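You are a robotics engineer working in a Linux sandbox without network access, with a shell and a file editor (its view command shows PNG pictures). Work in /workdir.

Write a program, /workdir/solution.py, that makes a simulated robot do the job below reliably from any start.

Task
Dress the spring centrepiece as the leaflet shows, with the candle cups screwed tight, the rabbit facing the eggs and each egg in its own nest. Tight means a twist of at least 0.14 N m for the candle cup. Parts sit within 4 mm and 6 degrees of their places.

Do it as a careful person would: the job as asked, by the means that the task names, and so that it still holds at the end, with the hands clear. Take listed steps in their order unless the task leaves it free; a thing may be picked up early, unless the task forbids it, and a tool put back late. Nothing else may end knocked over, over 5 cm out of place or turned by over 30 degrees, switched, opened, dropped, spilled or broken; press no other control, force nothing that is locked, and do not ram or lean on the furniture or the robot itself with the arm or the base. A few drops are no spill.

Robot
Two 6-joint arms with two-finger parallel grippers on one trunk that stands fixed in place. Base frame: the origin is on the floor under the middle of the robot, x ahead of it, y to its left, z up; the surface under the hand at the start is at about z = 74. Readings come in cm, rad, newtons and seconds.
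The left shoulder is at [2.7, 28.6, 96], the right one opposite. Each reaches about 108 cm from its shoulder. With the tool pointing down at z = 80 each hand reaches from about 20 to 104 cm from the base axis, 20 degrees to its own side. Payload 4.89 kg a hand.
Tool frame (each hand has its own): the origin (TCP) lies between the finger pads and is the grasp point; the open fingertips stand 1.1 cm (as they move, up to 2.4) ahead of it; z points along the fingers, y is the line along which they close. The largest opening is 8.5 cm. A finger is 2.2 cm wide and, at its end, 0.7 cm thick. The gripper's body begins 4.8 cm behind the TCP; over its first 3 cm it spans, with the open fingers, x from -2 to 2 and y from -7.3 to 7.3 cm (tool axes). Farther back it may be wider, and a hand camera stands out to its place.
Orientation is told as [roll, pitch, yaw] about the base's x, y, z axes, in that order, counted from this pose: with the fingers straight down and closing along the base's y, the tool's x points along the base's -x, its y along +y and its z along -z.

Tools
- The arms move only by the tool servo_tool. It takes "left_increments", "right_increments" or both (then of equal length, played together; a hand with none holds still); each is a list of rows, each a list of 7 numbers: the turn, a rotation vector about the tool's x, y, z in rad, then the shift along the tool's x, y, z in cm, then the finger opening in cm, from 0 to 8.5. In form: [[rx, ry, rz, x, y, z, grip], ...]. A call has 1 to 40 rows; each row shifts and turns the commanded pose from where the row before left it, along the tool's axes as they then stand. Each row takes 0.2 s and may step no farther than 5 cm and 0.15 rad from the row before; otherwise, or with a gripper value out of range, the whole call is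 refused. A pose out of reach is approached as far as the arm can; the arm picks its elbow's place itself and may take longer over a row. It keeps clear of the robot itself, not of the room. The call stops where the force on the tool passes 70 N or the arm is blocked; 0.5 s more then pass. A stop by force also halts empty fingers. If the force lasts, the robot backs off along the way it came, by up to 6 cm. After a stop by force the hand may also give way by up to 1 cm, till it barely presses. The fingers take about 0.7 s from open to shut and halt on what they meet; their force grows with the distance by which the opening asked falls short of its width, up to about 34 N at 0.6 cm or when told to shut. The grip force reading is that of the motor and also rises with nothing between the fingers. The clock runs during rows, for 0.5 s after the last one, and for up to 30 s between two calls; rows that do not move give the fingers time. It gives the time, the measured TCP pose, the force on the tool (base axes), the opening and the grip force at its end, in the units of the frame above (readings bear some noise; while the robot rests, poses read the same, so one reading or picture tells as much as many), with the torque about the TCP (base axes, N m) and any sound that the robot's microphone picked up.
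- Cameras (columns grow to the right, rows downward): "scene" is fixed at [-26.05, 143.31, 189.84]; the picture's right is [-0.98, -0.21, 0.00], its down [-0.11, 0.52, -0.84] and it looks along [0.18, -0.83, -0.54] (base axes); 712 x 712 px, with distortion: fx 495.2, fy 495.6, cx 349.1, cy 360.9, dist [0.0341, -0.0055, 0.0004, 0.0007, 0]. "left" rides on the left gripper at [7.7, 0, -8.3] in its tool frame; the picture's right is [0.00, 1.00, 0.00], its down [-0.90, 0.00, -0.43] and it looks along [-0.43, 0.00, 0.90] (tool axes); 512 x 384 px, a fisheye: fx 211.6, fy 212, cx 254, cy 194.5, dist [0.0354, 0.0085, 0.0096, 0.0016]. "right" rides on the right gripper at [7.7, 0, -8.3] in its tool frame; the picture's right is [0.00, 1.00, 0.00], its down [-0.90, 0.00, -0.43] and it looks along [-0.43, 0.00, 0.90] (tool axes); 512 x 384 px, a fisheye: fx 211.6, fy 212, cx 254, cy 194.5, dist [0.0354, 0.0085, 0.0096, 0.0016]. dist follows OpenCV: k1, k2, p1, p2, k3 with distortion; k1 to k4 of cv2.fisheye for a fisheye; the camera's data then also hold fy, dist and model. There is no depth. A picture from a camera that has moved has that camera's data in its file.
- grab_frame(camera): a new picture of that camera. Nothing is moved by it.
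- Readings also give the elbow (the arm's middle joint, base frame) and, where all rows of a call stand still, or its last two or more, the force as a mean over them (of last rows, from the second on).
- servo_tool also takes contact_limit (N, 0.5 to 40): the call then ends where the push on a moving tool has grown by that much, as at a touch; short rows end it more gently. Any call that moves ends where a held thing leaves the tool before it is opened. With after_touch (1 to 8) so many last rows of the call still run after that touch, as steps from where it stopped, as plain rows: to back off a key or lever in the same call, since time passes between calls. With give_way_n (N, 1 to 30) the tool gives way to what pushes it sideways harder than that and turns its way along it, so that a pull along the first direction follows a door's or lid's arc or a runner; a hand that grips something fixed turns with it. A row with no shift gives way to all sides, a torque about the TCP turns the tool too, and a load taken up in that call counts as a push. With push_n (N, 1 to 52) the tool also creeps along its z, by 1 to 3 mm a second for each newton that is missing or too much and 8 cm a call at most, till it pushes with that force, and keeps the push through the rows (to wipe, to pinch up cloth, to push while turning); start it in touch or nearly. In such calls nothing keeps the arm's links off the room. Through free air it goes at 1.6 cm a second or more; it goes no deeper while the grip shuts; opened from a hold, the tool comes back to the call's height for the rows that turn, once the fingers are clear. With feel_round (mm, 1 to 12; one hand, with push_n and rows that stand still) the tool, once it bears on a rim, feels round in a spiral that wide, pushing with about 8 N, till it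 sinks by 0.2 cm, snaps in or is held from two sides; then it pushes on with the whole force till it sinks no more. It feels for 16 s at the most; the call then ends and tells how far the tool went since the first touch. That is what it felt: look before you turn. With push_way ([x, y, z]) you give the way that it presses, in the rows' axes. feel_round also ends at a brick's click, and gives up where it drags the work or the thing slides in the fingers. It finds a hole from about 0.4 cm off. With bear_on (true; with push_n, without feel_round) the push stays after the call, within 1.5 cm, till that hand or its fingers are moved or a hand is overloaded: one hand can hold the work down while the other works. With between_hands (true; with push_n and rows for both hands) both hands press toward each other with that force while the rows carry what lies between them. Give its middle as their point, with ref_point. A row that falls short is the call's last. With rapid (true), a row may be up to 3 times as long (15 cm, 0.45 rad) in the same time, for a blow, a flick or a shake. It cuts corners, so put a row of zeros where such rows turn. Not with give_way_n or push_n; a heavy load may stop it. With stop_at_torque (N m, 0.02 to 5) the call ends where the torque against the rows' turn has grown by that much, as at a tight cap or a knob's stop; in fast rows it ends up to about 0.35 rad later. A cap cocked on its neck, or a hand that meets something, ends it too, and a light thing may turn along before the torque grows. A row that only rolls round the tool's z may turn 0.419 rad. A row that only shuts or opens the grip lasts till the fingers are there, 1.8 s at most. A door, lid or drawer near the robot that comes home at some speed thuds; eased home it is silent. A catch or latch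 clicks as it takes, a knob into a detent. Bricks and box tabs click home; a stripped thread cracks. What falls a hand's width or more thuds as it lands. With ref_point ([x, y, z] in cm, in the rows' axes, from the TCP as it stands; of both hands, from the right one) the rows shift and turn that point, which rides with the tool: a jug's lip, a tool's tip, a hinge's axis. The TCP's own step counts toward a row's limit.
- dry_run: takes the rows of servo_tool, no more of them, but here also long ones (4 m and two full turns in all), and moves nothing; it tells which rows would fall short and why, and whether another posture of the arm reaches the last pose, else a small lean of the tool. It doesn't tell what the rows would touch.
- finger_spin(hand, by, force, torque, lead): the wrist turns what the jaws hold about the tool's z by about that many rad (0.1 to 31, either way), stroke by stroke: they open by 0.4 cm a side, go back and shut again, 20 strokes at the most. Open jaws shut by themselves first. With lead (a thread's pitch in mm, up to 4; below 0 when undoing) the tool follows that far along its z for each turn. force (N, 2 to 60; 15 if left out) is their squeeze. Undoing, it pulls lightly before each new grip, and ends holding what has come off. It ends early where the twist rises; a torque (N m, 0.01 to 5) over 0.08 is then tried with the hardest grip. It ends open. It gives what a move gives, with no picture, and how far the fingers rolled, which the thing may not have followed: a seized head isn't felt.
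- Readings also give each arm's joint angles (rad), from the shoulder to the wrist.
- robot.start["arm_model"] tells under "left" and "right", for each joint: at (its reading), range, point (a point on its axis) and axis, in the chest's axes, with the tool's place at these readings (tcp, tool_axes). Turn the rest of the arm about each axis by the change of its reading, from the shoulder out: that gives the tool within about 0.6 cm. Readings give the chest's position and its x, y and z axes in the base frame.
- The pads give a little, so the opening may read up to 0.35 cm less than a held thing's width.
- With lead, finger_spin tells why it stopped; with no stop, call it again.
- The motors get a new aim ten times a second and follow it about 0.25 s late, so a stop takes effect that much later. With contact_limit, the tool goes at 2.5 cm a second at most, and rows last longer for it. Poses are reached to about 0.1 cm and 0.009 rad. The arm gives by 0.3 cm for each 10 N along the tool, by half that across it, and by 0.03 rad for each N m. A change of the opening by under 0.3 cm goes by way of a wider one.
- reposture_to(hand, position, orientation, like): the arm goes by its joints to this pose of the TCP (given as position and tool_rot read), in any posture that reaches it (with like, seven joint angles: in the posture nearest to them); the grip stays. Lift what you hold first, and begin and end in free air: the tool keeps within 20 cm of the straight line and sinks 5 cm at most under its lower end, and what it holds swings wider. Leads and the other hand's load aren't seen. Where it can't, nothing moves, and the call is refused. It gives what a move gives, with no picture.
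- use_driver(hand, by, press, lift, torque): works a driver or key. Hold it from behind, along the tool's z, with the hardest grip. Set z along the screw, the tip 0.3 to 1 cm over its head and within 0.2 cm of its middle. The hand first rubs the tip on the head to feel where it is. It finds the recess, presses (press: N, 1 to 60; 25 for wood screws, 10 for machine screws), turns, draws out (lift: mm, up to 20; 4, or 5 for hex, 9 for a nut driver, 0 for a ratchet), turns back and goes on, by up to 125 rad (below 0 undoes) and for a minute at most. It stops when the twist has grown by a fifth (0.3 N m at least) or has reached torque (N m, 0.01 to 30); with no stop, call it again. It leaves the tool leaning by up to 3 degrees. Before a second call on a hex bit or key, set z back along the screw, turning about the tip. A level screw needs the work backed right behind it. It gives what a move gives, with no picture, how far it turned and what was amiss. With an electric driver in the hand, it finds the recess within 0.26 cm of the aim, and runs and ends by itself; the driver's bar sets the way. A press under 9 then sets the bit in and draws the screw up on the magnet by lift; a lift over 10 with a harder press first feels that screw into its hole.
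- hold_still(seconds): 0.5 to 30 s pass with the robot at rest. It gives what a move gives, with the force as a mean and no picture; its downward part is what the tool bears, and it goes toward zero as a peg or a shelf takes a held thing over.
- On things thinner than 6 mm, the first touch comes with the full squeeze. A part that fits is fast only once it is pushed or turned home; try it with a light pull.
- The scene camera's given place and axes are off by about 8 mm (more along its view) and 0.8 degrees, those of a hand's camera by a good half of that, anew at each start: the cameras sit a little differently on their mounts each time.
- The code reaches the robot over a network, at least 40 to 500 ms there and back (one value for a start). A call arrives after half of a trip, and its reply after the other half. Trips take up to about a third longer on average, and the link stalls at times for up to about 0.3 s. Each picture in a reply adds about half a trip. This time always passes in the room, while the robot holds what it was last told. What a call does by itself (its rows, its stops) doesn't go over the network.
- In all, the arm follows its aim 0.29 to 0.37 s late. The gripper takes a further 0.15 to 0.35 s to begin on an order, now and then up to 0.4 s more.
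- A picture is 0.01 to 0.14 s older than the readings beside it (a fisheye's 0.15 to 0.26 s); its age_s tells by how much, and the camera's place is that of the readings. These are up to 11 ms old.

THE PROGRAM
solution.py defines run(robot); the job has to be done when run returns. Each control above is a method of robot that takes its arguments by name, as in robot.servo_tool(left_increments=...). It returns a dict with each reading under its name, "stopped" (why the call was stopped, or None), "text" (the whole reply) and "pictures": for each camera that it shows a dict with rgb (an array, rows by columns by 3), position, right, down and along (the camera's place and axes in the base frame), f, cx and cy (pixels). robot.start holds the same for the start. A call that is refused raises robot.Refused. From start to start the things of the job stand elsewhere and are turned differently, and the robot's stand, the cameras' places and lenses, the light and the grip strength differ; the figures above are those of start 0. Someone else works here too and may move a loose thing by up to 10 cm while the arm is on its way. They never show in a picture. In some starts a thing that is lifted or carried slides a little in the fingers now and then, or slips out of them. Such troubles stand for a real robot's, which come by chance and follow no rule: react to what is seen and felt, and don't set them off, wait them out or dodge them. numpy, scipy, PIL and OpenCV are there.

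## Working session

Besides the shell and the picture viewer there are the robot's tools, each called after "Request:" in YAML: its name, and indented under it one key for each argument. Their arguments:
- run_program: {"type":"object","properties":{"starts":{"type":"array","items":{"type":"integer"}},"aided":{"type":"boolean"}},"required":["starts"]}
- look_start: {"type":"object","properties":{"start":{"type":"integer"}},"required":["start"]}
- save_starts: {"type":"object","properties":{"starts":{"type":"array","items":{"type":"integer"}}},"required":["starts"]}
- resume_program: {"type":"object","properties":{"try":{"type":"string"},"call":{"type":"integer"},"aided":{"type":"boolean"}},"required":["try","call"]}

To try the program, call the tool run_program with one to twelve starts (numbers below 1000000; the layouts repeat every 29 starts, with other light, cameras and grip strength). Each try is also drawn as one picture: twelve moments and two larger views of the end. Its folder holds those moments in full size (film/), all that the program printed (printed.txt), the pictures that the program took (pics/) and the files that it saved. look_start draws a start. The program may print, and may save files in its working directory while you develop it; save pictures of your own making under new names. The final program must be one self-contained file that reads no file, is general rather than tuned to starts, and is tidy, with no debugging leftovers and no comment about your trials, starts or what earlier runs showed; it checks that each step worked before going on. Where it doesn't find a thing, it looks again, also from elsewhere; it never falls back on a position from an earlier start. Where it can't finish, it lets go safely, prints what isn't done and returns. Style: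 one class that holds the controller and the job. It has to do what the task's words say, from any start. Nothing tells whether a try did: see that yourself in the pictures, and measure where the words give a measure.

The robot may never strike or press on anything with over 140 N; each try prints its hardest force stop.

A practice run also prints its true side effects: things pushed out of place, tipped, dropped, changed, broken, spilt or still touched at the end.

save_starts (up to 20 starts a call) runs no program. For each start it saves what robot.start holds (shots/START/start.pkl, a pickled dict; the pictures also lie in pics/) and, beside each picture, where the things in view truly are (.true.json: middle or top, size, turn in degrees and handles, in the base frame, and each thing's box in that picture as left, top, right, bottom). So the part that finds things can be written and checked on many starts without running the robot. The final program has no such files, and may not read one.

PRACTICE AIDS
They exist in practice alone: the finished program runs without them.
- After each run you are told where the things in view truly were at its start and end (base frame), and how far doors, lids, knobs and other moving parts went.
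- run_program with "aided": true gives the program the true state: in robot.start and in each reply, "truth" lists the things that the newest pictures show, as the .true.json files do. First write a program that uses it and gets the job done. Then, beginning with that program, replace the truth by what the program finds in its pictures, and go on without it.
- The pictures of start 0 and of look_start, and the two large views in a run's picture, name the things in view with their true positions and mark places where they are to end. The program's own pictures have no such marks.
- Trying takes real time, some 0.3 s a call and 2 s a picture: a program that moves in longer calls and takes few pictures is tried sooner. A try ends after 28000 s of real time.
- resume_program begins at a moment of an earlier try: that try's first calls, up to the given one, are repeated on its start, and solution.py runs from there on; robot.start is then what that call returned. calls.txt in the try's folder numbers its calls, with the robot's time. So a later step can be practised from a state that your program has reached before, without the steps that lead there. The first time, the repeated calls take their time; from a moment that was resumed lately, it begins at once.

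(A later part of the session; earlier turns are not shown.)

Request:
run_program:
  starts: [130,133,137,144,148,150,151,152,153,154,156,157]

```text
start 130: the program ran to its end; ended at 1201 s after 517 calls; force stops 0; side effects: none; picture: runs/025_start130/film.png
truly, at the start (base frame, cm): moss bed middle [68.2, -17.1, 76.0], turned -94.0 degrees; picket fence middle [65.3, 15.0, 78.7], turned -90.0 degrees; picket fence middle [70.8, 15.0, 78.7], turned -90.0 degrees; picket fence middle [76.3, 15.0, 78.7], turned -90.0 degrees; wooden carrot middle [59.5, -41.0, 78.5], turned -90.0 degrees; boxwood ball middle [65.3, -57.5, 75.8], turned -117.0 degrees; wooden carrot middle [64.7, -41.0, 78.5], turned -90.0 degrees; boxwood ball middle [44.7, -51.6, 75.8], turned -127.0 degrees; wooden carrot middle [69.9, -41.0, 78.5], turned -90.0 degrees; boxwood ball middle [55.4, -59.0, 75.8], turned 155.0 degrees; wooden carrot middle [75.1, -41.0, 78.5], turned -90.0 degrees; boxwood ball middle [52.4, -44.3, 75.7], turned -134.0 degrees; wooden egg middle [45.3, -33.8, 76.4], turned 55.0 degrees; wooden egg middle [48.1, -27.3, 76.4], turned -37.0 degrees; wooden egg middle [79.5, -55.7, 76.4], turned -160.0 degrees; wooden egg middle [52.3, -35.4, 76.4], turned -28.0 degrees
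truly, at the end (base frame, cm): moss bed middle [68.1, -17.1, 76.0], turned -94.0 degrees; picket fence middle [75.2, -28.6, 78.9], turned -94.0 degrees; picket fence middle [76.0, -17.6, 78.9], turned -94.0 degrees; picket fence middle [76.8, -6.6, 78.9], turned -94.0 degrees; wooden carrot middle [67.0, -4.8, 78.7], turned -78.0 degrees; boxwood ball middle [70.6, -32.2, 78.8], turned 55.0 degrees; wooden carrot middle [65.9, -10.7, 78.7], turned -79.0 degrees; boxwood ball middle [60.5, -31.5, 78.8], turned 156.0 degrees; wooden carrot middle [65.0, -23.2, 78.7], turned -80.0 degrees; boxwood ball middle [72.9, -2.5, 78.8], turned 117.0 degrees; wooden carrot middle [65.2, -29.1, 78.7], turned -64.0 degrees; boxwood ball middle [62.7, -1.8, 78.8], turned -17.0 degrees; wooden egg middle [62.3, -7.2, 78.1], turned 156.0 degrees; wooden egg middle [61.8, -13.4, 78.1], turned -11.0 degrees; wooden egg middle [61.2, -19.8, 78.1], turned -160.0 degrees; wooden egg middle [61.0, -26.0, 78.1], turned 72.0 degrees
The centrepiece is dressed.
[517 1201] cpu 53 mem 550

start 133: the program ran to its end; ended at 1238 s after 504 calls; force stops 0; side effects: none; picture: runs/025_start133/film.png
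truly, at the start (base frame, cm): moss bed middle [65.3, -17.5, 76.0], turned -88.0 degrees; picket fence middle [59.8, 11.0, 78.7], turned -90.0 degrees; picket fence middle [65.3, 11.0, 78.7], turned -90.0 degrees; picket fence middle [70.8, 11.0, 78.7], turned -90.0 degrees; wooden carrot middle [54.5, -41.0, 78.5], turned -90.0 degrees; boxwood ball middle [52.7, -63.5, 75.8], turned 166.0 degrees; wooden carrot middle [59.7, -41.0, 78.5], turned -90.0 degrees; boxwood ball middle [42.4, -32.3, 75.8], turned 168.0 degrees; wooden carrot middle [64.9, -41.0, 78.5], turned -90.0 degrees; boxwood ball middle [86.9, -44.4, 75.8], turned 119.0 degrees; wooden carrot middle [70.1, -41.0, 78.5], turned -90.0 degrees; boxwood ball middle [63.8, -57.1, 75.8], turned 66.0 degrees; wooden egg middle [70.5, -57.0, 76.4], turned 33.0 degrees; wooden egg middle [56.8, -54.8, 76.4], turned 141.0 degrees; wooden egg middle [41.8, -41.6, 76.4], turned 98.0 degrees; wooden egg middle [48.9, -24.4, 76.4], turned 43.0 degrees
truly, at the end (base frame, cm): moss bed middle [65.2, -17.4, 76.0], turned -87.0 degrees; picket fence middle [73.6, -28.0, 78.9], turned 92.0 degrees; picket fence middle [73.1, -17.1, 78.9], turned -88.0 degrees; picket fence middle [72.6, -6.1, 78.9], turned -87.0 degrees; wooden carrot middle [62.7, -5.3, 78.7], turned -73.0 degrees; boxwood ball middle [69.3, -32.1, 78.8], turned 63.0 degrees; wooden carrot middle [62.1, -11.2, 78.7], turned -72.0 degrees; boxwood ball middle [68.2, -2.2, 78.8], turned 109.0 degrees; wooden carrot middle [62.7, -23.8, 78.7], turned -73.0 degrees; boxwood ball middle [57.9, -2.8, 78.8], turned 114.0 degrees; wooden carrot middle [63.7, -29.6, 78.7], turned -58.0 degrees; boxwood ball middle [59.3, -32.6, 78.8], turned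 -178.0 degrees; wooden egg middle [58.2, -8.3, 78.1], turned 167.0 degrees; wooden egg middle [58.6, -14.6, 78.1], turned 169.0 degrees; wooden egg middle [58.5, -20.8, 78.1], turned -153.0 degrees; wooden egg middle [58.9, -27.2, 78.1], turned -44.0 degrees
The centrepiece is dressed.
[504 1238] cpu 49 mem 560

start 137: the program ran to its end; ended at 2315 s after 1112 calls; force stops 0; side effects: none; picture: runs/025_start137/film.png
truly, at the start (base frame, cm): moss bed middle [74.7, -5.7, 76.0], turned -91.0 degrees; picket fence middle [64.4, 21.1, 78.7], turned -90.0 degrees; picket fence middle [69.9, 21.1, 78.7], turned -90.0 degrees; picket fence middle [75.4, 21.1, 78.7], turned -90.0 degrees; wooden carrot middle [62.9, -28.5, 78.5], turned -91.0 degrees; boxwood ball middle [84.8, -34.0, 75.8], turned 155.0 degrees; wooden carrot middle [68.1, -28.6, 78.5], turned -91.0 degrees; boxwood ball middle [59.2, -43.4, 75.8], turned 63.0 degrees; wooden carrot middle [73.3, -28.7, 78.5], turned -91.0 degrees; boxwood ball middle [70.3, -51.7, 75.8], turned -74.0 degrees; wooden carrot middle [78.5, -28.9, 78.5], turned -91.0 degrees; boxwood ball middle [84.9, -43.4, 75.8], turned 107.0 degrees; wooden egg middle [56.9, -16.1, 76.4], turned 85.0 degrees; wooden egg middle [55.7, -26.0, 76.4], turned -116.0 degrees; wooden egg middle [60.1, -54.4, 76.4], turned -99.0 degrees; wooden egg middle [55.5, -33.4, 76.4], turned 59.0 degrees
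truly, at the end (base frame, cm): moss bed middle [74.7, -5.7, 76.0], turned -91.0 degrees; picket fence middle [82.4, -16.8, 78.9], turned -91.0 degrees; picket fence middle [82.5, -5.9, 78.9], turned -91.0 degrees; picket fence middle [82.7, 5.2, 78.9], turned -91.0 degrees; wooden carrot middle [72.9, 6.5, 78.7], turned -62.0 degrees; boxwood ball middle [67.8, -20.6, 78.8], turned 154.0 degrees; wooden carrot middle [71.9, 0.6, 78.7], turned -92.0 degrees; boxwood ball middle [78.6, 9.1, 78.8], turned 113.0 degrees; wooden carrot middle [71.8, -11.9, 78.7], turned -92.0 degrees; boxwood ball middle [78.1, -20.9, 78.8], turned 62.0 degrees; wooden carrot middle [72.5, -17.9, 78.7], turned -77.0 degrees; boxwood ball middle [68.5, 9.4, 78.8], turned 103.0 degrees; wooden egg middle [68.2, 3.8, 78.1], turned 161.0 degrees; wooden egg middle [68.2, -2.5, 78.1], turned -87.0 degrees; wooden egg middle [68.2, -8.8, 78.1], turned -74.0 degrees; wooden egg middle [67.8, -15.0, 78.1], turned 149.0 degrees
Trouble: the candle cup slipped out of the fingers.
Trouble: no grasp takes the candle cup to its place.
Trouble: no grasp takes the candle cup to its place.
Trouble: the fingers missed the boxwood ball.
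Trouble: the candle cup doesn't sit right.
Trouble: the candle cup doesn't sit right.
Trouble: the candle cup doesn't sit right.
Trouble: the candle cup doesn't sit right.
Trouble: the candle cup doesn't sit right.
Trouble: the candle cup doesn't sit right.
Trouble: the candle cup doesn't sit right.
Trouble: the candle cup doesn't sit right.
Trouble: the candle cup doesn't sit right.
Trouble: the candle cup doesn't sit right.
Trouble: the candle cup doesn't sit right.
Trouble: the candle cup doesn't sit right.
Trouble: the candle cup doesn't sit right.
Trouble: the candle cup doesn't sit right.
Trouble: the candle cup doesn't sit right.
Trouble: the candle cup doesn't sit right.
Trouble: the candle cup doesn't sit right.
Trouble: the candle cup doesn't sit right.
limit
[1112 2314] cpu 214 mem 519

start 144: the program ran to its end; ended at 1261 s after 558 calls; force stops 0; side effects: none; picture: runs/025_start144/film.png
truly, at the start (base frame, cm): moss bed middle [72.2, -10.7, 76.0], turned -93.0 degrees; picket fence middle [66.7, 17.2, 78.7], turned -92.0 degrees; picket fence middle [72.2, 17.0, 78.7], turned -92.0 degrees; picket fence middle [77.7, 16.8, 78.7], turned -92.0 degrees; wooden carrot middle [60.4, -39.7, 78.5], turned -70.0 degrees; boxwood ball middle [74.9, -44.9, 76.3], turned -41.0 degrees; wooden carrot middle [65.3, -37.9, 78.5], turned -70.0 degrees; boxwood ball middle [90.2, -35.0, 75.8], turned -179.0 degrees; wooden carrot middle [70.2, -36.2, 78.5], turned -70.0 degrees; boxwood ball middle [79.4, -39.4, 76.9], turned -2.0 degrees; wooden carrot middle [75.1, -34.4, 78.5], turned -70.0 degrees; boxwood ball middle [48.6, -34.0, 75.8], turned 91.0 degrees; wooden egg middle [49.9, -39.5, 76.4], turned 3.0 degrees;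 wooden egg middle [49.9, -50.6, 76.4], turned -132.0 degrees; wooden egg middle [55.2, -24.8, 76.4], turned 79.0 degrees; wooden egg middle [55.4, -18.5, 76.4], turned -47.0 degrees
truly, at the end (base frame, cm): moss bed middle [72.2, -10.7, 76.0], turned -93.0 degrees; picket fence middle [79.6, -22.0, 78.9], turned -92.0 degrees; picket fence middle [80.0, -11.0, 78.9], turned -93.0 degrees; picket fence middle [80.6, 0.0, 78.9], turned -93.0 degrees; wooden carrot middle [70.7, 1.6, 78.7], turned -58.0 degrees; boxwood ball middle [64.8, -25.3, 78.8], turned 105.0 degrees; wooden carrot middle [69.7, -4.3, 78.7], turned -57.0 degrees; boxwood ball middle [66.3, 4.5, 78.8], turned 162.0 degrees; wooden carrot middle [69.1, -16.8, 78.7], turned -74.0 degrees; boxwood ball middle [76.5, 4.2, 78.8], turned 165.0 degrees; wooden carrot middle [69.7, -22.8, 78.7], turned -59.0 degrees; boxwood ball middle [75.2, -25.9, 78.8], turned 57.0 degrees; wooden egg middle [65.9, -0.9, 78.1], turned 105.0 degrees; wooden egg middle [65.8, -7.5, 78.1], turned -76.0 degrees; wooden egg middle [65.3, -13.4, 78.1], turned 77.0 degrees; wooden egg middle [65.2, -19.8, 78.1], turned 11.0 degrees
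Trouble: the boxwood ball doesn't sit right.
The centrepiece is dressed.
[558 1260] cpu 54 mem 506

start 148: the program ran to its end; ended at 1143 s after 502 calls; force stops 0; side effects: none; picture: runs/025_start148/film.png
truly, at the start (base frame, cm): moss bed middle [73.7, -17.1, 76.0], turned -97.0 degrees; picket fence middle [70.2, 10.6, 78.7], turned -90.0 degrees; picket fence middle [75.7, 10.6, 78.7], turned -90.0 degrees; picket fence middle [81.2, 10.6, 78.7], turned -90.0 degrees; wooden carrot middle [64.5, -41.0, 78.5], turned -90.0 degrees; boxwood ball middle [89.4, -49.3, 75.8], turned -57.0 degrees; wooden carrot middle [69.7, -41.0, 78.5], turned -90.0 degrees; boxwood ball middle [71.2, -51.7, 76.4], turned 3.0 degrees; wooden carrot middle [74.9, -41.0, 78.5], turned -90.0 degrees; boxwood ball middle [64.9, -56.4, 75.8], turned -173.0 degrees; wooden carrot middle [80.1, -41.0, 78.5], turned -90.0 degrees; boxwood ball middle [55.4, -59.2, 75.8], turned 77.0 degrees; wooden egg middle [55.6, -37.4, 76.4], turned -1.0 degrees; wooden egg middle [57.5, -52.1, 76.4], turned 90.0 degrees; wooden egg middle [52.6, -46.1, 76.4], turned 45.0 degrees; wooden egg middle [56.2, -30.3, 76.4], turned -11.0 degrees
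truly, at the end (base frame, cm): moss bed middle [73.6, -17.0, 76.0], turned -97.0 degrees; picket fence middle [80.1, -28.8, 78.9], turned -97.0 degrees; picket fence middle [81.5, -18.0, 78.9], turned -97.0 degrees; picket fence middle [82.7, -7.0, 78.9], turned -97.0 degrees; wooden carrot middle [73.1, -4.7, 78.7], turned -82.0 degrees; boxwood ball middle [75.4, -32.4, 78.8], turned 52.0 degrees; wooden carrot middle [71.6, -10.5, 78.7], turned -82.0 degrees; boxwood ball middle [65.3, -31.1, 78.8], turned 102.0 degrees; wooden carrot middle [70.1, -22.6, 78.8], turned -82.0 degrees; boxwood ball middle [68.7, -1.4, 78.8], turned 112.0 degrees; wooden carrot middle [70.2, -28.8, 78.7], turned -67.0 degrees; boxwood ball middle [79.0, -2.8, 78.8], turned 107.0 degrees; wooden egg middle [68.3, -6.9, 78.1], turned 98.0 degrees; wooden egg middle [67.5, -13.1, 78.1], turned 142.0 degrees; wooden egg middle [66.6, -19.3, 78.1], turned 60.0 degrees; wooden egg middle [65.8, -25.4, 78.1], turned 71.0 degrees
The centrepiece is dressed.
[502 1143] cpu 48 mem 544

start 150: the program ran to its end; ended at 1241 s after 487 calls; force stops 0; side effects: none; picture: runs/025_start150/film.png
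truly, at the start (base frame, cm): moss bed middle [76.5, -13.5, 76.0], turned -91.0 degrees; picket fence middle [75.9, 20.5, 78.7], turned -116.0 degrees; picket fence middle [80.8, 18.1, 78.7], turned -116.0 degrees; picket fence middle [85.7, 15.6, 78.7], turned -116.0 degrees; wooden carrot middle [69.5, -36.0, 78.5], turned -90.0 degrees; boxwood ball middle [64.3, -45.0, 75.8], turned -134.0 degrees; wooden carrot middle [74.7, -36.0, 78.5], turned -90.0 degrees; boxwood ball middle [73.8, -50.4, 75.8], turned -135.0 degrees; wooden carrot middle [79.9, -36.0, 78.5], turned -90.0 degrees; boxwood ball middle [63.5, -54.8, 75.7], turned 16.0 degrees; wooden carrot middle [85.1, -36.0, 78.5], turned -90.0 degrees; boxwood ball middle [95.5, -43.5, 75.8], turned -128.0 degrees; wooden egg middle [57.7, -25.0, 76.4], turned -104.0 degrees; wooden egg middle [81.6, -50.3, 76.4], turned -59.0 degrees; wooden egg middle [60.1, -39.4, 76.4], turned 87.0 degrees; wooden egg middle [60.3, -3.8, 76.4], turned -13.0 degrees
truly, at the end (base frame, cm): moss bed middle [76.3, -13.6, 76.0], turned -91.0 degrees; picket fence middle [84.0, -24.7, 78.9], turned -91.0 degrees; picket fence middle [84.2, -13.7, 78.9], turned -91.0 degrees; picket fence middle [84.4, -2.7, 78.9], turned 89.0 degrees; wooden carrot middle [74.6, -1.4, 78.7], turned -92.0 degrees; boxwood ball middle [69.4, -28.3, 78.8], turned -6.0 degrees; wooden carrot middle [73.7, -7.2, 78.7], turned -91.0 degrees; boxwood ball middle [79.8, -28.6, 78.8], turned 59.0 degrees; wooden carrot middle [73.5, -19.7, 78.7], turned -91.0 degrees; boxwood ball middle [80.2, 1.3, 78.8], turned 134.0 degrees; wooden carrot middle [74.1, -25.7, 78.7], turned -77.0 degrees; boxwood ball middle [70.3, 1.4, 78.8], turned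 90.0 degrees; wooden egg middle [69.8, -4.0, 78.1], turned -16.0 degrees; wooden egg middle [69.6, -10.4, 78.1], turned -16.0 degrees; wooden egg middle [69.6, -16.7, 78.1], turned -148.0 degrees; wooden egg middle [69.7, -22.9, 78.1], turned 45.0 degrees
The centrepiece is dressed.
[487 1241] cpu 50 mem 506

start 151: the program ran to its end; ended at 1117 s after 508 calls; force stops 0; side effects: none; picture: runs/025_start151/film.png
truly, at the start (base frame, cm): moss bed middle [77.7, -12.7, 76.0], turned -95.0 degrees; picket fence middle [78.0, 15.5, 78.7], turned -82.0 degrees; picket fence middle [83.5, 16.3, 78.7], turned -82.0 degrees; picket fence middle [88.9, 17.1, 78.7], turned -82.0 degrees; wooden carrot middle [69.5, -36.0, 78.5], turned -90.0 degrees; boxwood ball middle [91.2, -43.5, 75.8], turned -3.0 degrees; wooden carrot middle [74.7, -36.0, 78.5], turned -90.0 degrees; boxwood ball middle [58.0, -26.3, 75.8], turned 168.0 degrees; wooden carrot middle [79.9, -36.0, 78.5], turned -90.0 degrees; boxwood ball middle [82.6, -46.3, 75.8], turned 85.0 degrees; wooden carrot middle [85.1, -36.0, 78.5], turned -90.0 degrees; boxwood ball middle [71.7, -53.3, 75.8], turned 115.0 degrees; wooden egg middle [59.1, -45.1, 76.4], turned -93.0 degrees; wooden egg middle [58.7, -36.4, 76.4], turned 180.0 degrees; wooden egg middle [63.7, -53.9, 76.4], turned 100.0 degrees; wooden egg middle [61.8, -8.5, 76.4], turned -36.0 degrees
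truly, at the end (base frame, cm): moss bed middle [77.6, -12.6, 76.0], turned -95.0 degrees; picket fence middle [84.6, -24.1, 78.9], turned -95.0 degrees; picket fence middle [85.5, -13.3, 78.9], turned -95.0 degrees; picket fence middle [86.4, -2.3, 78.9], turned -95.0 degrees; wooden carrot middle [76.5, -0.3, 78.7], turned -95.0 degrees; boxwood ball middle [80.1, -27.9, 78.8], turned 54.0 degrees; wooden carrot middle [75.3, -6.1, 78.7], turned -94.0 degrees; boxwood ball middle [82.3, 2.0, 78.8], turned 116.0 degrees; wooden carrot middle [74.4, -18.6, 78.7], turned -94.0 degrees; boxwood ball middle [70.0, -26.9, 78.8], turned 80.0 degrees; wooden carrot middle [74.7, -24.6, 78.7], turned -80.0 degrees; boxwood ball middle [72.2, 2.8, 78.8], turned 117.0 degrees; wooden egg middle [71.9, -2.8, 78.1], turned 9.0 degrees; wooden egg middle [71.4, -9.1, 78.1], turned -140.0 degrees; wooden egg middle [70.8, -15.0, 78.1], turned 125.0 degrees; wooden egg middle [70.2, -21.3, 78.1], turned 36.0 degrees
Trouble: the fingers missed the candle cup.
The centrepiece is dressed.
[508 1117] cpu 49 mem 506

start 152: the program ran to its end; ended at 1278 s after 518 calls; force stops 0; side effects: none; picture: runs/025_start152/film.png
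truly, at the start (base frame, cm): moss bed middle [69.8, -7.6, 76.0], turned -90.0 degrees; picket fence middle [59.2, 25.1, 78.7], turned -86.0 degrees; picket fence middle [64.7, 25.5, 78.7], turned -86.0 degrees; picket fence middle [70.2, 25.8, 78.7], turned -86.0 degrees; wooden carrot middle [64.1, -30.6, 78.5], turned -88.0 degrees; boxwood ball middle [64.3, -36.6, 78.6], turned -88.0 degrees; wooden carrot middle [69.3, -30.5, 78.5], turned -88.0 degrees; boxwood ball middle [94.6, -39.8, 75.8], turned 104.0 degrees; wooden carrot middle [74.5, -30.3, 78.5], turned -88.0 degrees; boxwood ball middle [78.4, -39.6, 76.6], turned 12.0 degrees; wooden carrot middle [79.7, -30.2, 78.5], turned -88.0 degrees; boxwood ball middle [59.1, -52.7, 75.8], turned 1.0 degrees; wooden egg middle [66.1, -48.6, 76.4], turned -75.0 degrees; wooden egg middle [52.6, -40.3, 76.4], turned -104.0 degrees; wooden egg middle [53.3, -29.6, 76.4], turned 98.0 degrees; wooden egg middle [54.6, -13.7, 76.4], turned -16.0 degrees
truly, at the end (base frame, cm): moss bed middle [69.7, -7.6, 76.0], turned -90.0 degrees; picket fence middle [77.6, -18.6, 78.9], turned -90.0 degrees; picket fence middle [77.6, -7.7, 78.9], turned -90.0 degrees; picket fence middle [77.7, 3.3, 78.9], turned -90.0 degrees; wooden carrot middle [67.0, -1.4, 78.7], turned -44.0 degrees; boxwood ball middle [73.3, 7.2, 78.8], turned -45.0 degrees; wooden carrot middle [67.8, 4.5, 78.7], turned -89.0 degrees; boxwood ball middle [63.3, -22.5, 78.8], turned 92.0 degrees; wooden carrot middle [66.9, -13.8, 78.7], turned -89.0 degrees; boxwood ball middle [63.3, 7.4, 78.8], turned 149.0 degrees; wooden carrot middle [67.6, -19.9, 78.7], turned -74.0 degrees; boxwood ball middle [73.2, -22.5, 78.8], turned 64.0 degrees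; wooden egg middle [63.1, 1.8, 78.1], turned 29.0 degrees; wooden egg middle [63.1, -4.3, 78.1], turned -60.0 degrees; wooden egg middle [63.2, -10.5, 78.1], turned 99.0 degrees; wooden egg middle [63.2, -17.1, 78.1], turned 59.0 degrees
Trouble: the fingers missed the carrot.
The centrepiece is dressed.
[518 1278] cpu 50 mem 509

start 153: the program ran to its end; ended at 1579 s after 622 calls; force stops 0; side effects: none; picture: runs/025_start153/film.png
truly, at the start (base frame, cm): moss bed middle [64.0, -1.4, 76.0], turned -87.0 degrees; picket fence middle [58.8, 26.2, 78.7], turned -92.0 degrees; picket fence middle [64.3, 26.0, 78.7], turned -92.0 degrees; picket fence middle [69.8, 25.8, 78.7], turned -92.0 degrees; wooden carrot middle [54.5, -26.0, 78.5], turned -90.0 degrees; boxwood ball middle [82.4, -28.5, 75.8], turned -174.0 degrees; wooden carrot middle [59.7, -26.0, 78.5], turned -90.0 degrees; boxwood ball middle [57.9, -35.8, 75.8], turned 76.0 degrees; wooden carrot middle [64.9, -26.0, 78.5], turned -90.0 degrees; boxwood ball middle [79.0, -40.8, 75.8], turned 99.0 degrees; wooden carrot middle [70.1, -26.0, 78.5], turned -90.0 degrees; boxwood ball middle [62.3, -44.8, 75.8], turned 133.0 degrees; wooden egg middle [48.4, -35.9, 76.4], turned -47.0 degrees; wooden egg middle [47.6, -46.0, 76.4], turned 90.0 degrees; wooden egg middle [45.2, -20.9, 76.4], turned -120.0 degrees; wooden egg middle [45.7, 8.5, 76.4], turned -127.0 degrees
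truly, at the end (base frame, cm): moss bed middle [64.0, -1.4, 76.0], turned -87.0 degrees; picket fence middle [72.5, -12.0, 78.9], turned -87.0 degrees; picket fence middle [71.9, -1.0, 78.9], turned -87.0 degrees; picket fence middle [71.2, 10.0, 78.9], turned -87.0 degrees; wooden carrot middle [61.3, 10.6, 78.7], turned -86.0 degrees; boxwood ball middle [68.3, -16.1, 78.8], turned -6.0 degrees; wooden carrot middle [60.7, 4.6, 78.7], turned -111.0 degrees; boxwood ball middle [58.3, -16.5, 78.8], turned 96.0 degrees; wooden carrot middle [61.5, -7.8, 78.7], turned -86.0 degrees; boxwood ball middle [56.5, 13.1, 78.8], turned 137.0 degrees; wooden carrot middle [62.7, -13.8, 78.7], turned -72.0 degrees; boxwood ball middle [66.8, 13.7, 78.8], turned 124.0 degrees; wooden egg middle [56.7, 7.5, 78.1], turned 62.0 degrees; wooden egg middle [57.1, 1.2, 78.1], turned 153.0 degrees; wooden egg middle [57.7, -4.8, 78.1], turned -131.0 degrees; wooden egg middle [57.9, -11.3, 78.1], turned -168.0 degrees
Trouble: the rabbit doesn't sit right.
Trouble: the fingers missed the boxwood ball.
The centrepiece is dressed.
[622 1578] cpu 73 mem 527

start 154: the program ran to its end; ended at 1055 s after 479 calls; force stops 0; side effects: none; picture: runs/025_start154/film.png
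truly, at the start (base frame, cm): moss bed middle [60.8, -6.6, 76.0], turned -90.0 degrees; picket fence middle [54.5, 23.1, 78.7], turned -96.0 degrees; picket fence middle [60.0, 22.5, 78.7], turned -96.0 degrees; picket fence middle [65.5, 22.0, 78.7], turned -96.0 degrees; wooden carrot middle [54.6, -30.7, 78.5], turned -88.0 degrees; boxwood ball middle [51.1, -36.4, 75.7], turned -15.0 degrees; wooden carrot middle [59.8, -30.5, 78.5], turned -88.0 degrees; boxwood ball middle [44.6, -21.5, 75.8], turned -70.0 degrees; wooden carrot middle [65.0, -30.2, 78.5], turned -88.0 degrees; boxwood ball middle [51.6, -47.0, 75.8], turned 125.0 degrees; wooden carrot middle [70.2, -30.0, 78.5], turned -88.0 degrees; boxwood ball middle [82.7, -43.8, 75.8], turned -5.0 degrees; wooden egg middle [57.6, -55.2, 76.4], turned -123.0 degrees; wooden egg middle [44.4, -12.6, 76.4], turned -169.0 degrees; wooden egg middle [71.1, -44.2, 76.4], turned -86.0 degrees; wooden egg middle [42.5, -1.6, 76.4], turned 168.0 degrees
truly, at the end (base frame, cm): moss bed middle [60.8, -6.7, 76.0], turned -90.0 degrees; picket fence middle [68.7, -6.7, 78.9], turned -90.0 degrees; picket fence middle [68.6, -17.7, 78.9], turned -90.0 degrees; picket fence middle [68.7, 4.4, 78.9], turned -90.0 degrees; wooden carrot middle [58.9, 5.5, 78.7], turned -87.0 degrees; boxwood ball middle [54.5, 8.2, 78.8], turned 43.0 degrees; wooden carrot middle [58.0, -0.5, 78.7], turned -81.0 degrees; boxwood ball middle [54.1, -21.4, 78.8], turned -165.0 degrees; wooden carrot middle [58.0, -12.9, 78.7], turned -88.0 degrees; boxwood ball middle [64.5, 8.3, 78.8], turned 119.0 degrees; wooden carrot middle [58.8, -18.9, 78.7], turned -73.0 degrees; boxwood ball middle [64.4, -21.7, 78.8], turned 69.0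 degrees; wooden egg middle [54.2, 2.8, 78.1], turned -19.0 degrees; wooden egg middle [54.3, -3.5, 78.1], turned -155.0 degrees; wooden egg middle [54.1, -9.6, 78.1], turned -97.0 degrees; wooden egg middle [54.2, -16.0, 78.1], turned -134.0 degrees
The centrepiece is dressed.
[479 1055] cpu 50 mem 559

start 156: the program ran to its end; ended at 1288 s after 524 calls; force stops 0; side effects: none; picture: runs/025_start156/film.png
truly, at the start (base frame, cm): moss bed middle [71.6, 2.3, 76.0], turned -88.0 degrees; picket fence middle [68.1, 32.5, 78.7], turned -89.0 degrees; picket fence middle [73.6, 32.6, 78.7], turned -89.0 degrees; picket fence middle [79.1, 32.7, 78.7], turned -89.0 degrees; wooden carrot middle [64.5, -21.0, 78.5], turned -90.0 degrees; boxwood ball middle [68.9, -33.4, 75.8], turned -90.0 degrees; wooden carrot middle [69.7, -21.0, 78.5], turned -90.0 degrees; boxwood ball middle [53.8, -23.4, 75.8], turned -47.0 degrees; wooden carrot middle [74.9, -21.0, 78.5], turned -90.0 degrees; boxwood ball middle [85.5, -34.7, 75.8], turned -110.0 degrees; wooden carrot middle [80.1, -21.0, 78.5], turned -90.0 degrees; boxwood ball middle [88.9, -20.2, 75.8], turned 130.0 degrees; wooden egg middle [56.1, 3.5, 76.4], turned 117.0 degrees; wooden egg middle [70.8, -40.7, 76.4], turned 45.0 degrees; wooden egg middle [53.2, -2.8, 76.4], turned -44.0 degrees; wooden egg middle [54.2, -11.8, 76.4], turned -142.0 degrees
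truly, at the end (base frame, cm): moss bed middle [71.5, 2.3, 76.0], turned -88.0 degrees; picket fence middle [79.7, -8.5, 78.9], turned -88.0 degrees; picket fence middle [79.3, 2.6, 78.9], turned 92.0 degrees; picket fence middle [79.1, 13.5, 78.9], turned 92.0 degrees; wooden carrot middle [69.2, 14.4, 78.7], turned -103.0 degrees; boxwood ball middle [74.8, 17.5, 78.8], turned 121.0 degrees; wooden carrot middle [68.5, 8.5, 78.7], turned -88.0 degrees; boxwood ball middle [65.4, -12.8, 78.8], turned -76.0 degrees; wooden carrot middle [68.9, -3.9, 78.7], turned -88.0 degrees; boxwood ball middle [75.4, -12.4, 78.8], turned -157.0 degrees; wooden carrot middle [69.9, -9.9, 78.7], turned -73.0 degrees; boxwood ball middle [64.5, 17.1, 78.8], turned 123.0 degrees; wooden egg middle [64.6, 11.6, 78.1], turned 59.0 degrees; wooden egg middle [65.0, 5.4, 78.1], turned 92.0 degrees; wooden egg middle [64.8, -0.9, 78.1], turned -89.0 degrees; wooden egg middle [65.1, -7.2, 78.1], turned -73.0 degrees
Trouble: the boxwood ball slipped out of the fingers.
The centrepiece is dressed.
[524 1288] cpu 61 mem 473

start 157: the program ran to its end; ended at 1419 s after 582 calls; force stops 0; side effects: none; picture: runs/025_start157/film.png
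truly, at the start (base frame, cm): moss bed middle [68.8, -0.9, 76.0], turned -93.0 degrees; picket fence middle [71.2, 26.1, 78.7], turned -91.0 degrees; picket fence middle [76.7, 26.0, 78.7], turned -91.0 degrees; picket fence middle [82.2, 25.8, 78.7], turned -91.0 degrees; wooden carrot middle [63.6, -24.8, 78.5], turned -91.0 degrees; boxwood ball middle [62.0, -44.3, 75.8], turned -151.0 degrees; wooden carrot middle [68.7, -24.9, 78.5], turned -91.0 degrees; boxwood ball middle [84.5, -6.5, 75.8], turned 169.0 degrees; wooden carrot middle [73.9, -25.0, 78.5], turned -91.0 degrees; boxwood ball middle [83.2, -30.0, 77.2], turned 99.0 degrees; wooden carrot middle [79.1, -25.1, 78.5], turned -91.0 degrees; boxwood ball middle [90.5, -36.7, 75.8], turned 97.0 degrees; wooden egg middle [50.7, -17.8, 76.4], turned 68.0 degrees; wooden egg middle [70.5, -42.3, 76.4], turned 41.0 degrees; wooden egg middle [77.1, -40.5, 76.4], turned 68.0 degrees; wooden egg middle [52.4, -6.7, 76.4], turned 2.0 degrees
truly, at the end (base frame, cm): moss bed middle [68.8, -0.9, 76.0], turned -93.0 degrees; picket fence middle [76.1, -12.3, 78.9], turned -93.0 degrees; picket fence middle [76.6, -1.3, 78.9], turned -93.0 degrees; picket fence middle [77.1, 9.7, 78.9], turned -93.0 degrees; wooden carrot middle [67.3, 11.3, 78.7], turned -94.0 degrees; boxwood ball middle [72.9, 13.8, 78.8], turned 117.0 degrees; wooden carrot middle [66.3, 5.5, 78.7], turned -94.0 degrees; boxwood ball middle [61.7, -15.4, 78.8], turned 127.0 degrees; wooden carrot middle [65.6, -7.0, 78.7], turned -114.0 degrees; boxwood ball middle [71.6, -15.9, 78.8], turned 72.0 degrees; wooden carrot middle [66.1, -13.0, 78.7], turned -94.0 degrees; boxwood ball middle [62.8, 14.2, 78.8], turned 178.0 degrees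; wooden egg middle [62.6, 8.8, 78.1], turned 140.0 degrees; wooden egg middle [62.2, 2.5, 78.1], turned 83.0 degrees; wooden egg middle [61.9, -3.6, 78.1], turned 79.0 degrees; wooden egg middle [61.7, -10.1, 78.1], turned 60.0 degrees
Trouble: the rabbit didn't go into its place.
The centrepiece is dressed.
[582 1418] cpu 66 mem 519
```

```bash
cd /workdir; ls runs/025_start137; sed -n 1,45p runs/025_start137/log.txt | cut -c1-240; echo ...; sed -n '/REVIEW/,$p' runs/025_start137/log.txt | sed -n 17,70p | cut -c1-240
```

```text
calls.txt
film
film.png
log.txt
pics
printed.txt
records.pkl
sheet0.jpg
sheet1.jpg
sheet2.jpg
sheet3.jpg
sheet4.jpg
solution.py
[50 76] bed [74.68 -5.69 74.01] -0.63 missing [] cpu 7
[50 76] PLAN candle cup [58.27 -2.34 74.01] lean 0 right  [ 2.4  -7.8   3.33] cost 1.0 tilt 0 0 room 2.0 2.0 cpu 8
[53 87]   near 0.84 [-0.06 -0.   -0.  ] [0. 0. 0.] 
[56 95]   width 5.0 5.0
[61 103]   held 0.83/0.8 [ 0.14  0.07 -0.12] [-0.  0. -0.] bed [-0.01  0.02] 
[62 108]   lower True [ 0.07  0.02 -0.14] [-0.1, 1.2, 0.8]
[67 113]   inspect candle cup True 0.75/1.9 [ 0.03 -0.02 -0.12] [ 1.7  0.9 -0. ]
[70 188]    finger_spin right {'hand': 'right', 'by': 24, 'force': 15, 'torque': 0.2, 'lead': np.float64(1.2)} None [-0.3, -0.1, -0.1] 7.42 18.326 [ 76.96 -13.53  79.75] 
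[71 212]    finger_spin right {'hand': 'right', 'by': 24, 'force': 15, 'torque': 0.2, 'lead': np.float64(1.2)} the twist at the wrist rose to the torque asked for [0.2, 0.3, 0.2] 7.42 0.314 [ 76.88 -13.58  79.79] 
[73 215] PLAN candle cup [55.1  12.39 74.01] lean 0 left  [2.4  7.8  3.33] cost 0.9 tilt 0 0 room 2.0 2.0 cpu 9
[76 220]   near 0.76 [-0.03 -0.04 -0.  ] [ 0.  0. -0.] 
[79 229]   width 4.98 4.98
[81 233]   lose candle cup [59.49 10.46 80.7 ]
[81 233]    servo_tool left {} stopped in row 9 (left hand): the held thing left the tool; the commanded pose is now the measured one [-0.5, -0.5, 0.1] 0.0  [59.51 10.45 83.54] 
[81 233] TROUBLE fill RuntimeError('the candle cup slipped out of the fingers')
[91 254] SEARCH candle cup [59.49 10.46 77.01] None
[115 303] SEARCH candle cup None (array([54.17,  3.35, 76.24]), 48)
[115 303] PLAN candle cup [52.81  2.46 74.75] lean 48 right  [2.4  7.8  3.33] cost 1.7 tilt 18 30 room 2.0 2.0 cpu 30
[119 320]   lose candle cup [52.81  2.46 74.75]
[129 342] SEARCH candle cup [54.17  3.35 77.01] (array([54.42,  3.01, 75.96]), 55)
[129 342]   near 0.14 [ 0.25 -0.33 -0.28] [ 15.3  11.8 -21. ] AGAIN
[129 342] PLAN candle cup [52.62  3.08 74.7 ] lean 55 right  [2.4  7.8  3.33] cost 2.1 tilt 25 30 room 1.1 2.0 cpu 34
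[132 353]   near 0.65 [-0.34  0.21 -0.87] [ 0.4 -6.1 -0.9] AGAIN
[132 353] PLAN candle cup [52.43  3.33 73.64] lean 49 right  [2.4  7.8  3.33] cost 3.7 tilt 4 45 room 1.3 2.0 cpu 34
[135 358]   lose candle cup [52.43  3.33 73.64]
[144 378] SEARCH candle cup [54.08  3.22 77.01] (array([54.05,  3.39, 75.08]), 124)
[144 378]   near 0.18 [-0.04  0.16 -0.01] [-99.2  -0.1 113. ] AGAIN
[144 378]   lose candle cup [55.44  2.2  76.31]
[144 378] TROUBLE fill LookupError('no grasp takes the candle cup to its place')
[153 396] SEARCH candle cup [54.05  3.39 77.01] (array([54.12,  3.31, 75.08]), 130)
[153 396]   lose candle cup [55.19  4.61 76.5 ]
[153 396] TROUBLE fill LookupError('no grasp takes the candle cup to its place')
[153 396] PLAN fence [64.26 21.06 75.01] lean 1 right  [  7.88 -11.     1.2 ] cost 1.4 tilt 1 0 room 1.9 1.5 cpu 42
[157 407]   near 0.85 [0.02 0.01 0.  ] [-0.1 -0.6 -0.1] 
[160 415]   width 0.83 0.83
[165 427]   held 0.80/1.2 [-0.07  0.07 -0.61] [-0.2  1.3  0.3] bed [-0.02  0.  ] 
[166 431]   lower FAILED [0.1  0.09 1.58] [-1.9, 0.6, 0.2]
[170 434]   held 0.76/1.2 [ 0.01  0.06 -0.03] [ 0. -0. -0.] bed [0. 0.] 
[172 447]    servo_tool right {'push_n': 8, 'feel_round': 3.0} stopped in row 4 (right hand): it sank and bears again, or is held from two sides; the commanded pose is now the measured one [-0.2, -2.0, 0.7] 0.83  [ 82.17 -16.8   81.83] 
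[172 447]   lower True [-0.13  0.07 -0.01] [-0.2, -2.0, 0.7]
[177 452]   inspect fence True 0.85/1.5 [-0.05  0.02  0.  ] [ 1.   1.5 -0. ]
[177 452] PLAN fence [69.79 21.07 75.01] lean 1 right  [7.88 0.   1.2 ] cost 1.7 tilt 15 15 room 1.8 2.0 cpu 43
[181 462]   near 0.87 [0.   0.02 0.  ] [-0.2 -0.2 -0. ] 
[184 470]   width 0.79 0.79
[189 482]   held 0.75/1.3 [ 0.   -0.06 -0.05] [ 0. -0. -0.] bed [ 0.   -0.01] 
...
[575 1273]   inspect rabbit True 0.65/2.9 [-0.02 -0.08  0.01] [-0.1 -0.  -0.6]
[575 1273]   inspect short candle True 0.89/2.6 [ 0.01 -0.06  0.08] [-1.5 -0.4  0. ]
[585 1295] SEARCH candle cup [54.12  3.31 77.01] (array([53.92,  3.38, 76.4 ]), 49)
[585 1295] PLAN candle cup [54.51  1.81 74.97] lean 49 right  [2.4  7.8  3.33] cost 2.6 tilt 34 15 room 2.0 0.9 cpu 86
[588 1303]   near 0.59 [ 0.18 -0.13 -0.89] [4.2 0.5 1.2] 
[591 1312]   width 5.01 5.01
[596 1325]   held 0.51/1.1 [ 0.12  0.2  -0.05] [ 0.4 -3.8  0. ] bed [0. 0.] 
[597 1331]   lower True [ 0.07 -0.02  0.21] [-0.2, -0.5, -0.1]
[602 1336]   inspect candle cup FAILED 0.43/0.9 [ 0.96  0.88 -2.04] [84.9 -2.4 -0. ]
[613 1353]   inspect candle cup FAILED 0.69/2.2 [ 0.77  1.63 -1.82] [1.1 0.6 0. ]
[613 1353] TROUBLE fill RuntimeError("the candle cup doesn't sit right")
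[613 1353] PLAN candle cup [77.88  3.7  75.52] lean 1 right  [2.4  7.8  3.33] cost 12.3 tilt 15 15 room 0.1 1.0 cpu 95
[616 1364]   near 0.55 [ 0.02 -0.01 -0.04] [-2.4  2.9  0.1] 
[619 1372]   width 5.02 5.02
[624 1380]   held 0.56/1.0 [ 0.12 -0.25  0.13] [0.5 3.2 0. ] bed [0. 0.] 
[625 1387]   lower True [-0.03 -0.04 -0.7 ] [-0.2, 0.9, -0.2]
[630 1392]   inspect candle cup FAILED 0.57/1.3 [-0.01  0.18 -1.93] [3.4 1.5 0. ]
[640 1408]   inspect candle cup FAILED 0.72/2.1 [-0.    0.16 -1.9 ] [ 1.9  3.  -0. ]
[640 1408] TROUBLE fill RuntimeError("the candle cup doesn't sit right")
[640 1408] PLAN candle cup [77.02  2.26 75.44] lean 4 right  [2.4  7.8  3.33] cost 4.5 tilt 4 0 room 0.5 1.2 cpu 102
[644 1420]   near 0.57 [ 0.07  0.02 -0.11] [ 2.9 -0.3 -0.2] 
[647 1428]   width 5.08 5.08
[652 1434]   held 0.54/1.0 [-0.06  0.39  0.26] [-0.  0.  0.] bed [0. 0.] 
[653 1441]   lower True [-0.08  0.04 -0.7 ] [0.0, -0.6, -1.0]
[658 1445]   inspect candle cup FAILED 0.54/1.3 [-0.14 -0.2  -1.79] [1.  0.4 0. ]
[669 1464]   inspect candle cup FAILED 0.71/2.0 [-0.11 -0.31 -1.93] [2.5 5.7 0. ]
[669 1464] TROUBLE fill RuntimeError("the candle cup doesn't sit right")
[669 1464] PLAN candle cup [76.81  1.82 75.42] lean 6 right  [2.4  7.8  3.33] cost 5.7 tilt 9 15 room 0.3 1.0 cpu 108
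[672 1474]   near 0.54 [ 0.16 -0.02 -0.12] [ 2.  -5.7 -0.5] 
[675 1482]   width 5.1 5.1
[680 1488]   held 0.57/1.0 [-0.04  0.37  0.36] [-0.  0.  0.] bed [0. 0.] 
[681 1495]   lower True [ 0.03 -0.02 -0.63] [0.3, -0.1, -0.1]
[686 1500]   inspect candle cup FAILED 0.68/1.5 [-0.14 -0.52 -1.69] [-2.8 -1.1  0. ]
[697 1518]   inspect candle cup FAILED 0.73/2.0 [-0.13 -0.37 -1.9 ] [ 1.6  2.8 -0. ]
[697 1518] TROUBLE fill RuntimeError("the candle cup doesn't sit right")
[697 1518] PLAN candle cup [76.9   1.72 75.44] lean 3 right  [2.4  7.8  3.33] cost 4.5 tilt 3 0 room 0.5 1.2 cpu 115
[700 1527]   near 0.63 [ 0.01  0.01 -0.02] [ 2.2  0.4 -0.1] 
[703 1536]   width 5.03 5.03
[708 1542]   held 0.56/1.0 [0.03 0.38 0.17] [0. 0. 0.] bed [0. 0.] 
[709 1549]   lower True [-0.08  0.04 -0.61] [-0.5, -0.2, -0.2]
[714 1554]   inspect candle cup FAILED 0.59/1.3 [-0.14 -0.33 -1.74] [-1.8  1.5  0. ]
[725 1573]   inspect candle cup FAILED 0.74/2.0 [-0.07 -0.41 -1.96] [2.8 7.  0. ]
[725 1573] TROUBLE fill RuntimeError("the candle cup doesn't sit right")
[725 1573] PLAN candle cup [76.8   1.73 75.4 ] lean 8 right  [2.4  7.8  3.33] cost 9.4 tilt 8 15 room 0.2 1.0 cpu 123
[728 1583]   near 0.60 [-0.    0.04  0.05] [ 1.6 -4.  -0.4] 
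[731 1591]   width 5.06 5.06
[736 1597]   held 0.58/1.0 [-0.04  0.33  0.27] [ 0. -0.  0.] bed [0. 0.] 
[737 1604]   lower True [-0.07  0.02 -0.74] [0.9, -0.3, -0.3]
[742 1609]   inspect candle cup FAILED 0.66/1.5 [-0.08 -0.44 -1.64] [-2.  -0.7  0. ]
[753 1627]   inspect candle cup FAILED 0.72/2.0 [-0.01 -0.36 -1.91] [ 2.1  2.8 -0. ]
[753 1627] TROUBLE fill RuntimeError("the candle cup doesn't sit right")
[753 1627] PLAN candle cup [77.02  1.75 75.43] lean 3 right  [2.4  7.8  3.33] cost 4.8 tilt 3 0 room 0.4 1.2 cpu 130
[756 1636]   near 0.59 [ 0.09 -0.03 -0.11] [ 1.2 -0.4 -0.1] 
[759 1644]   width 4.97 4.97
```

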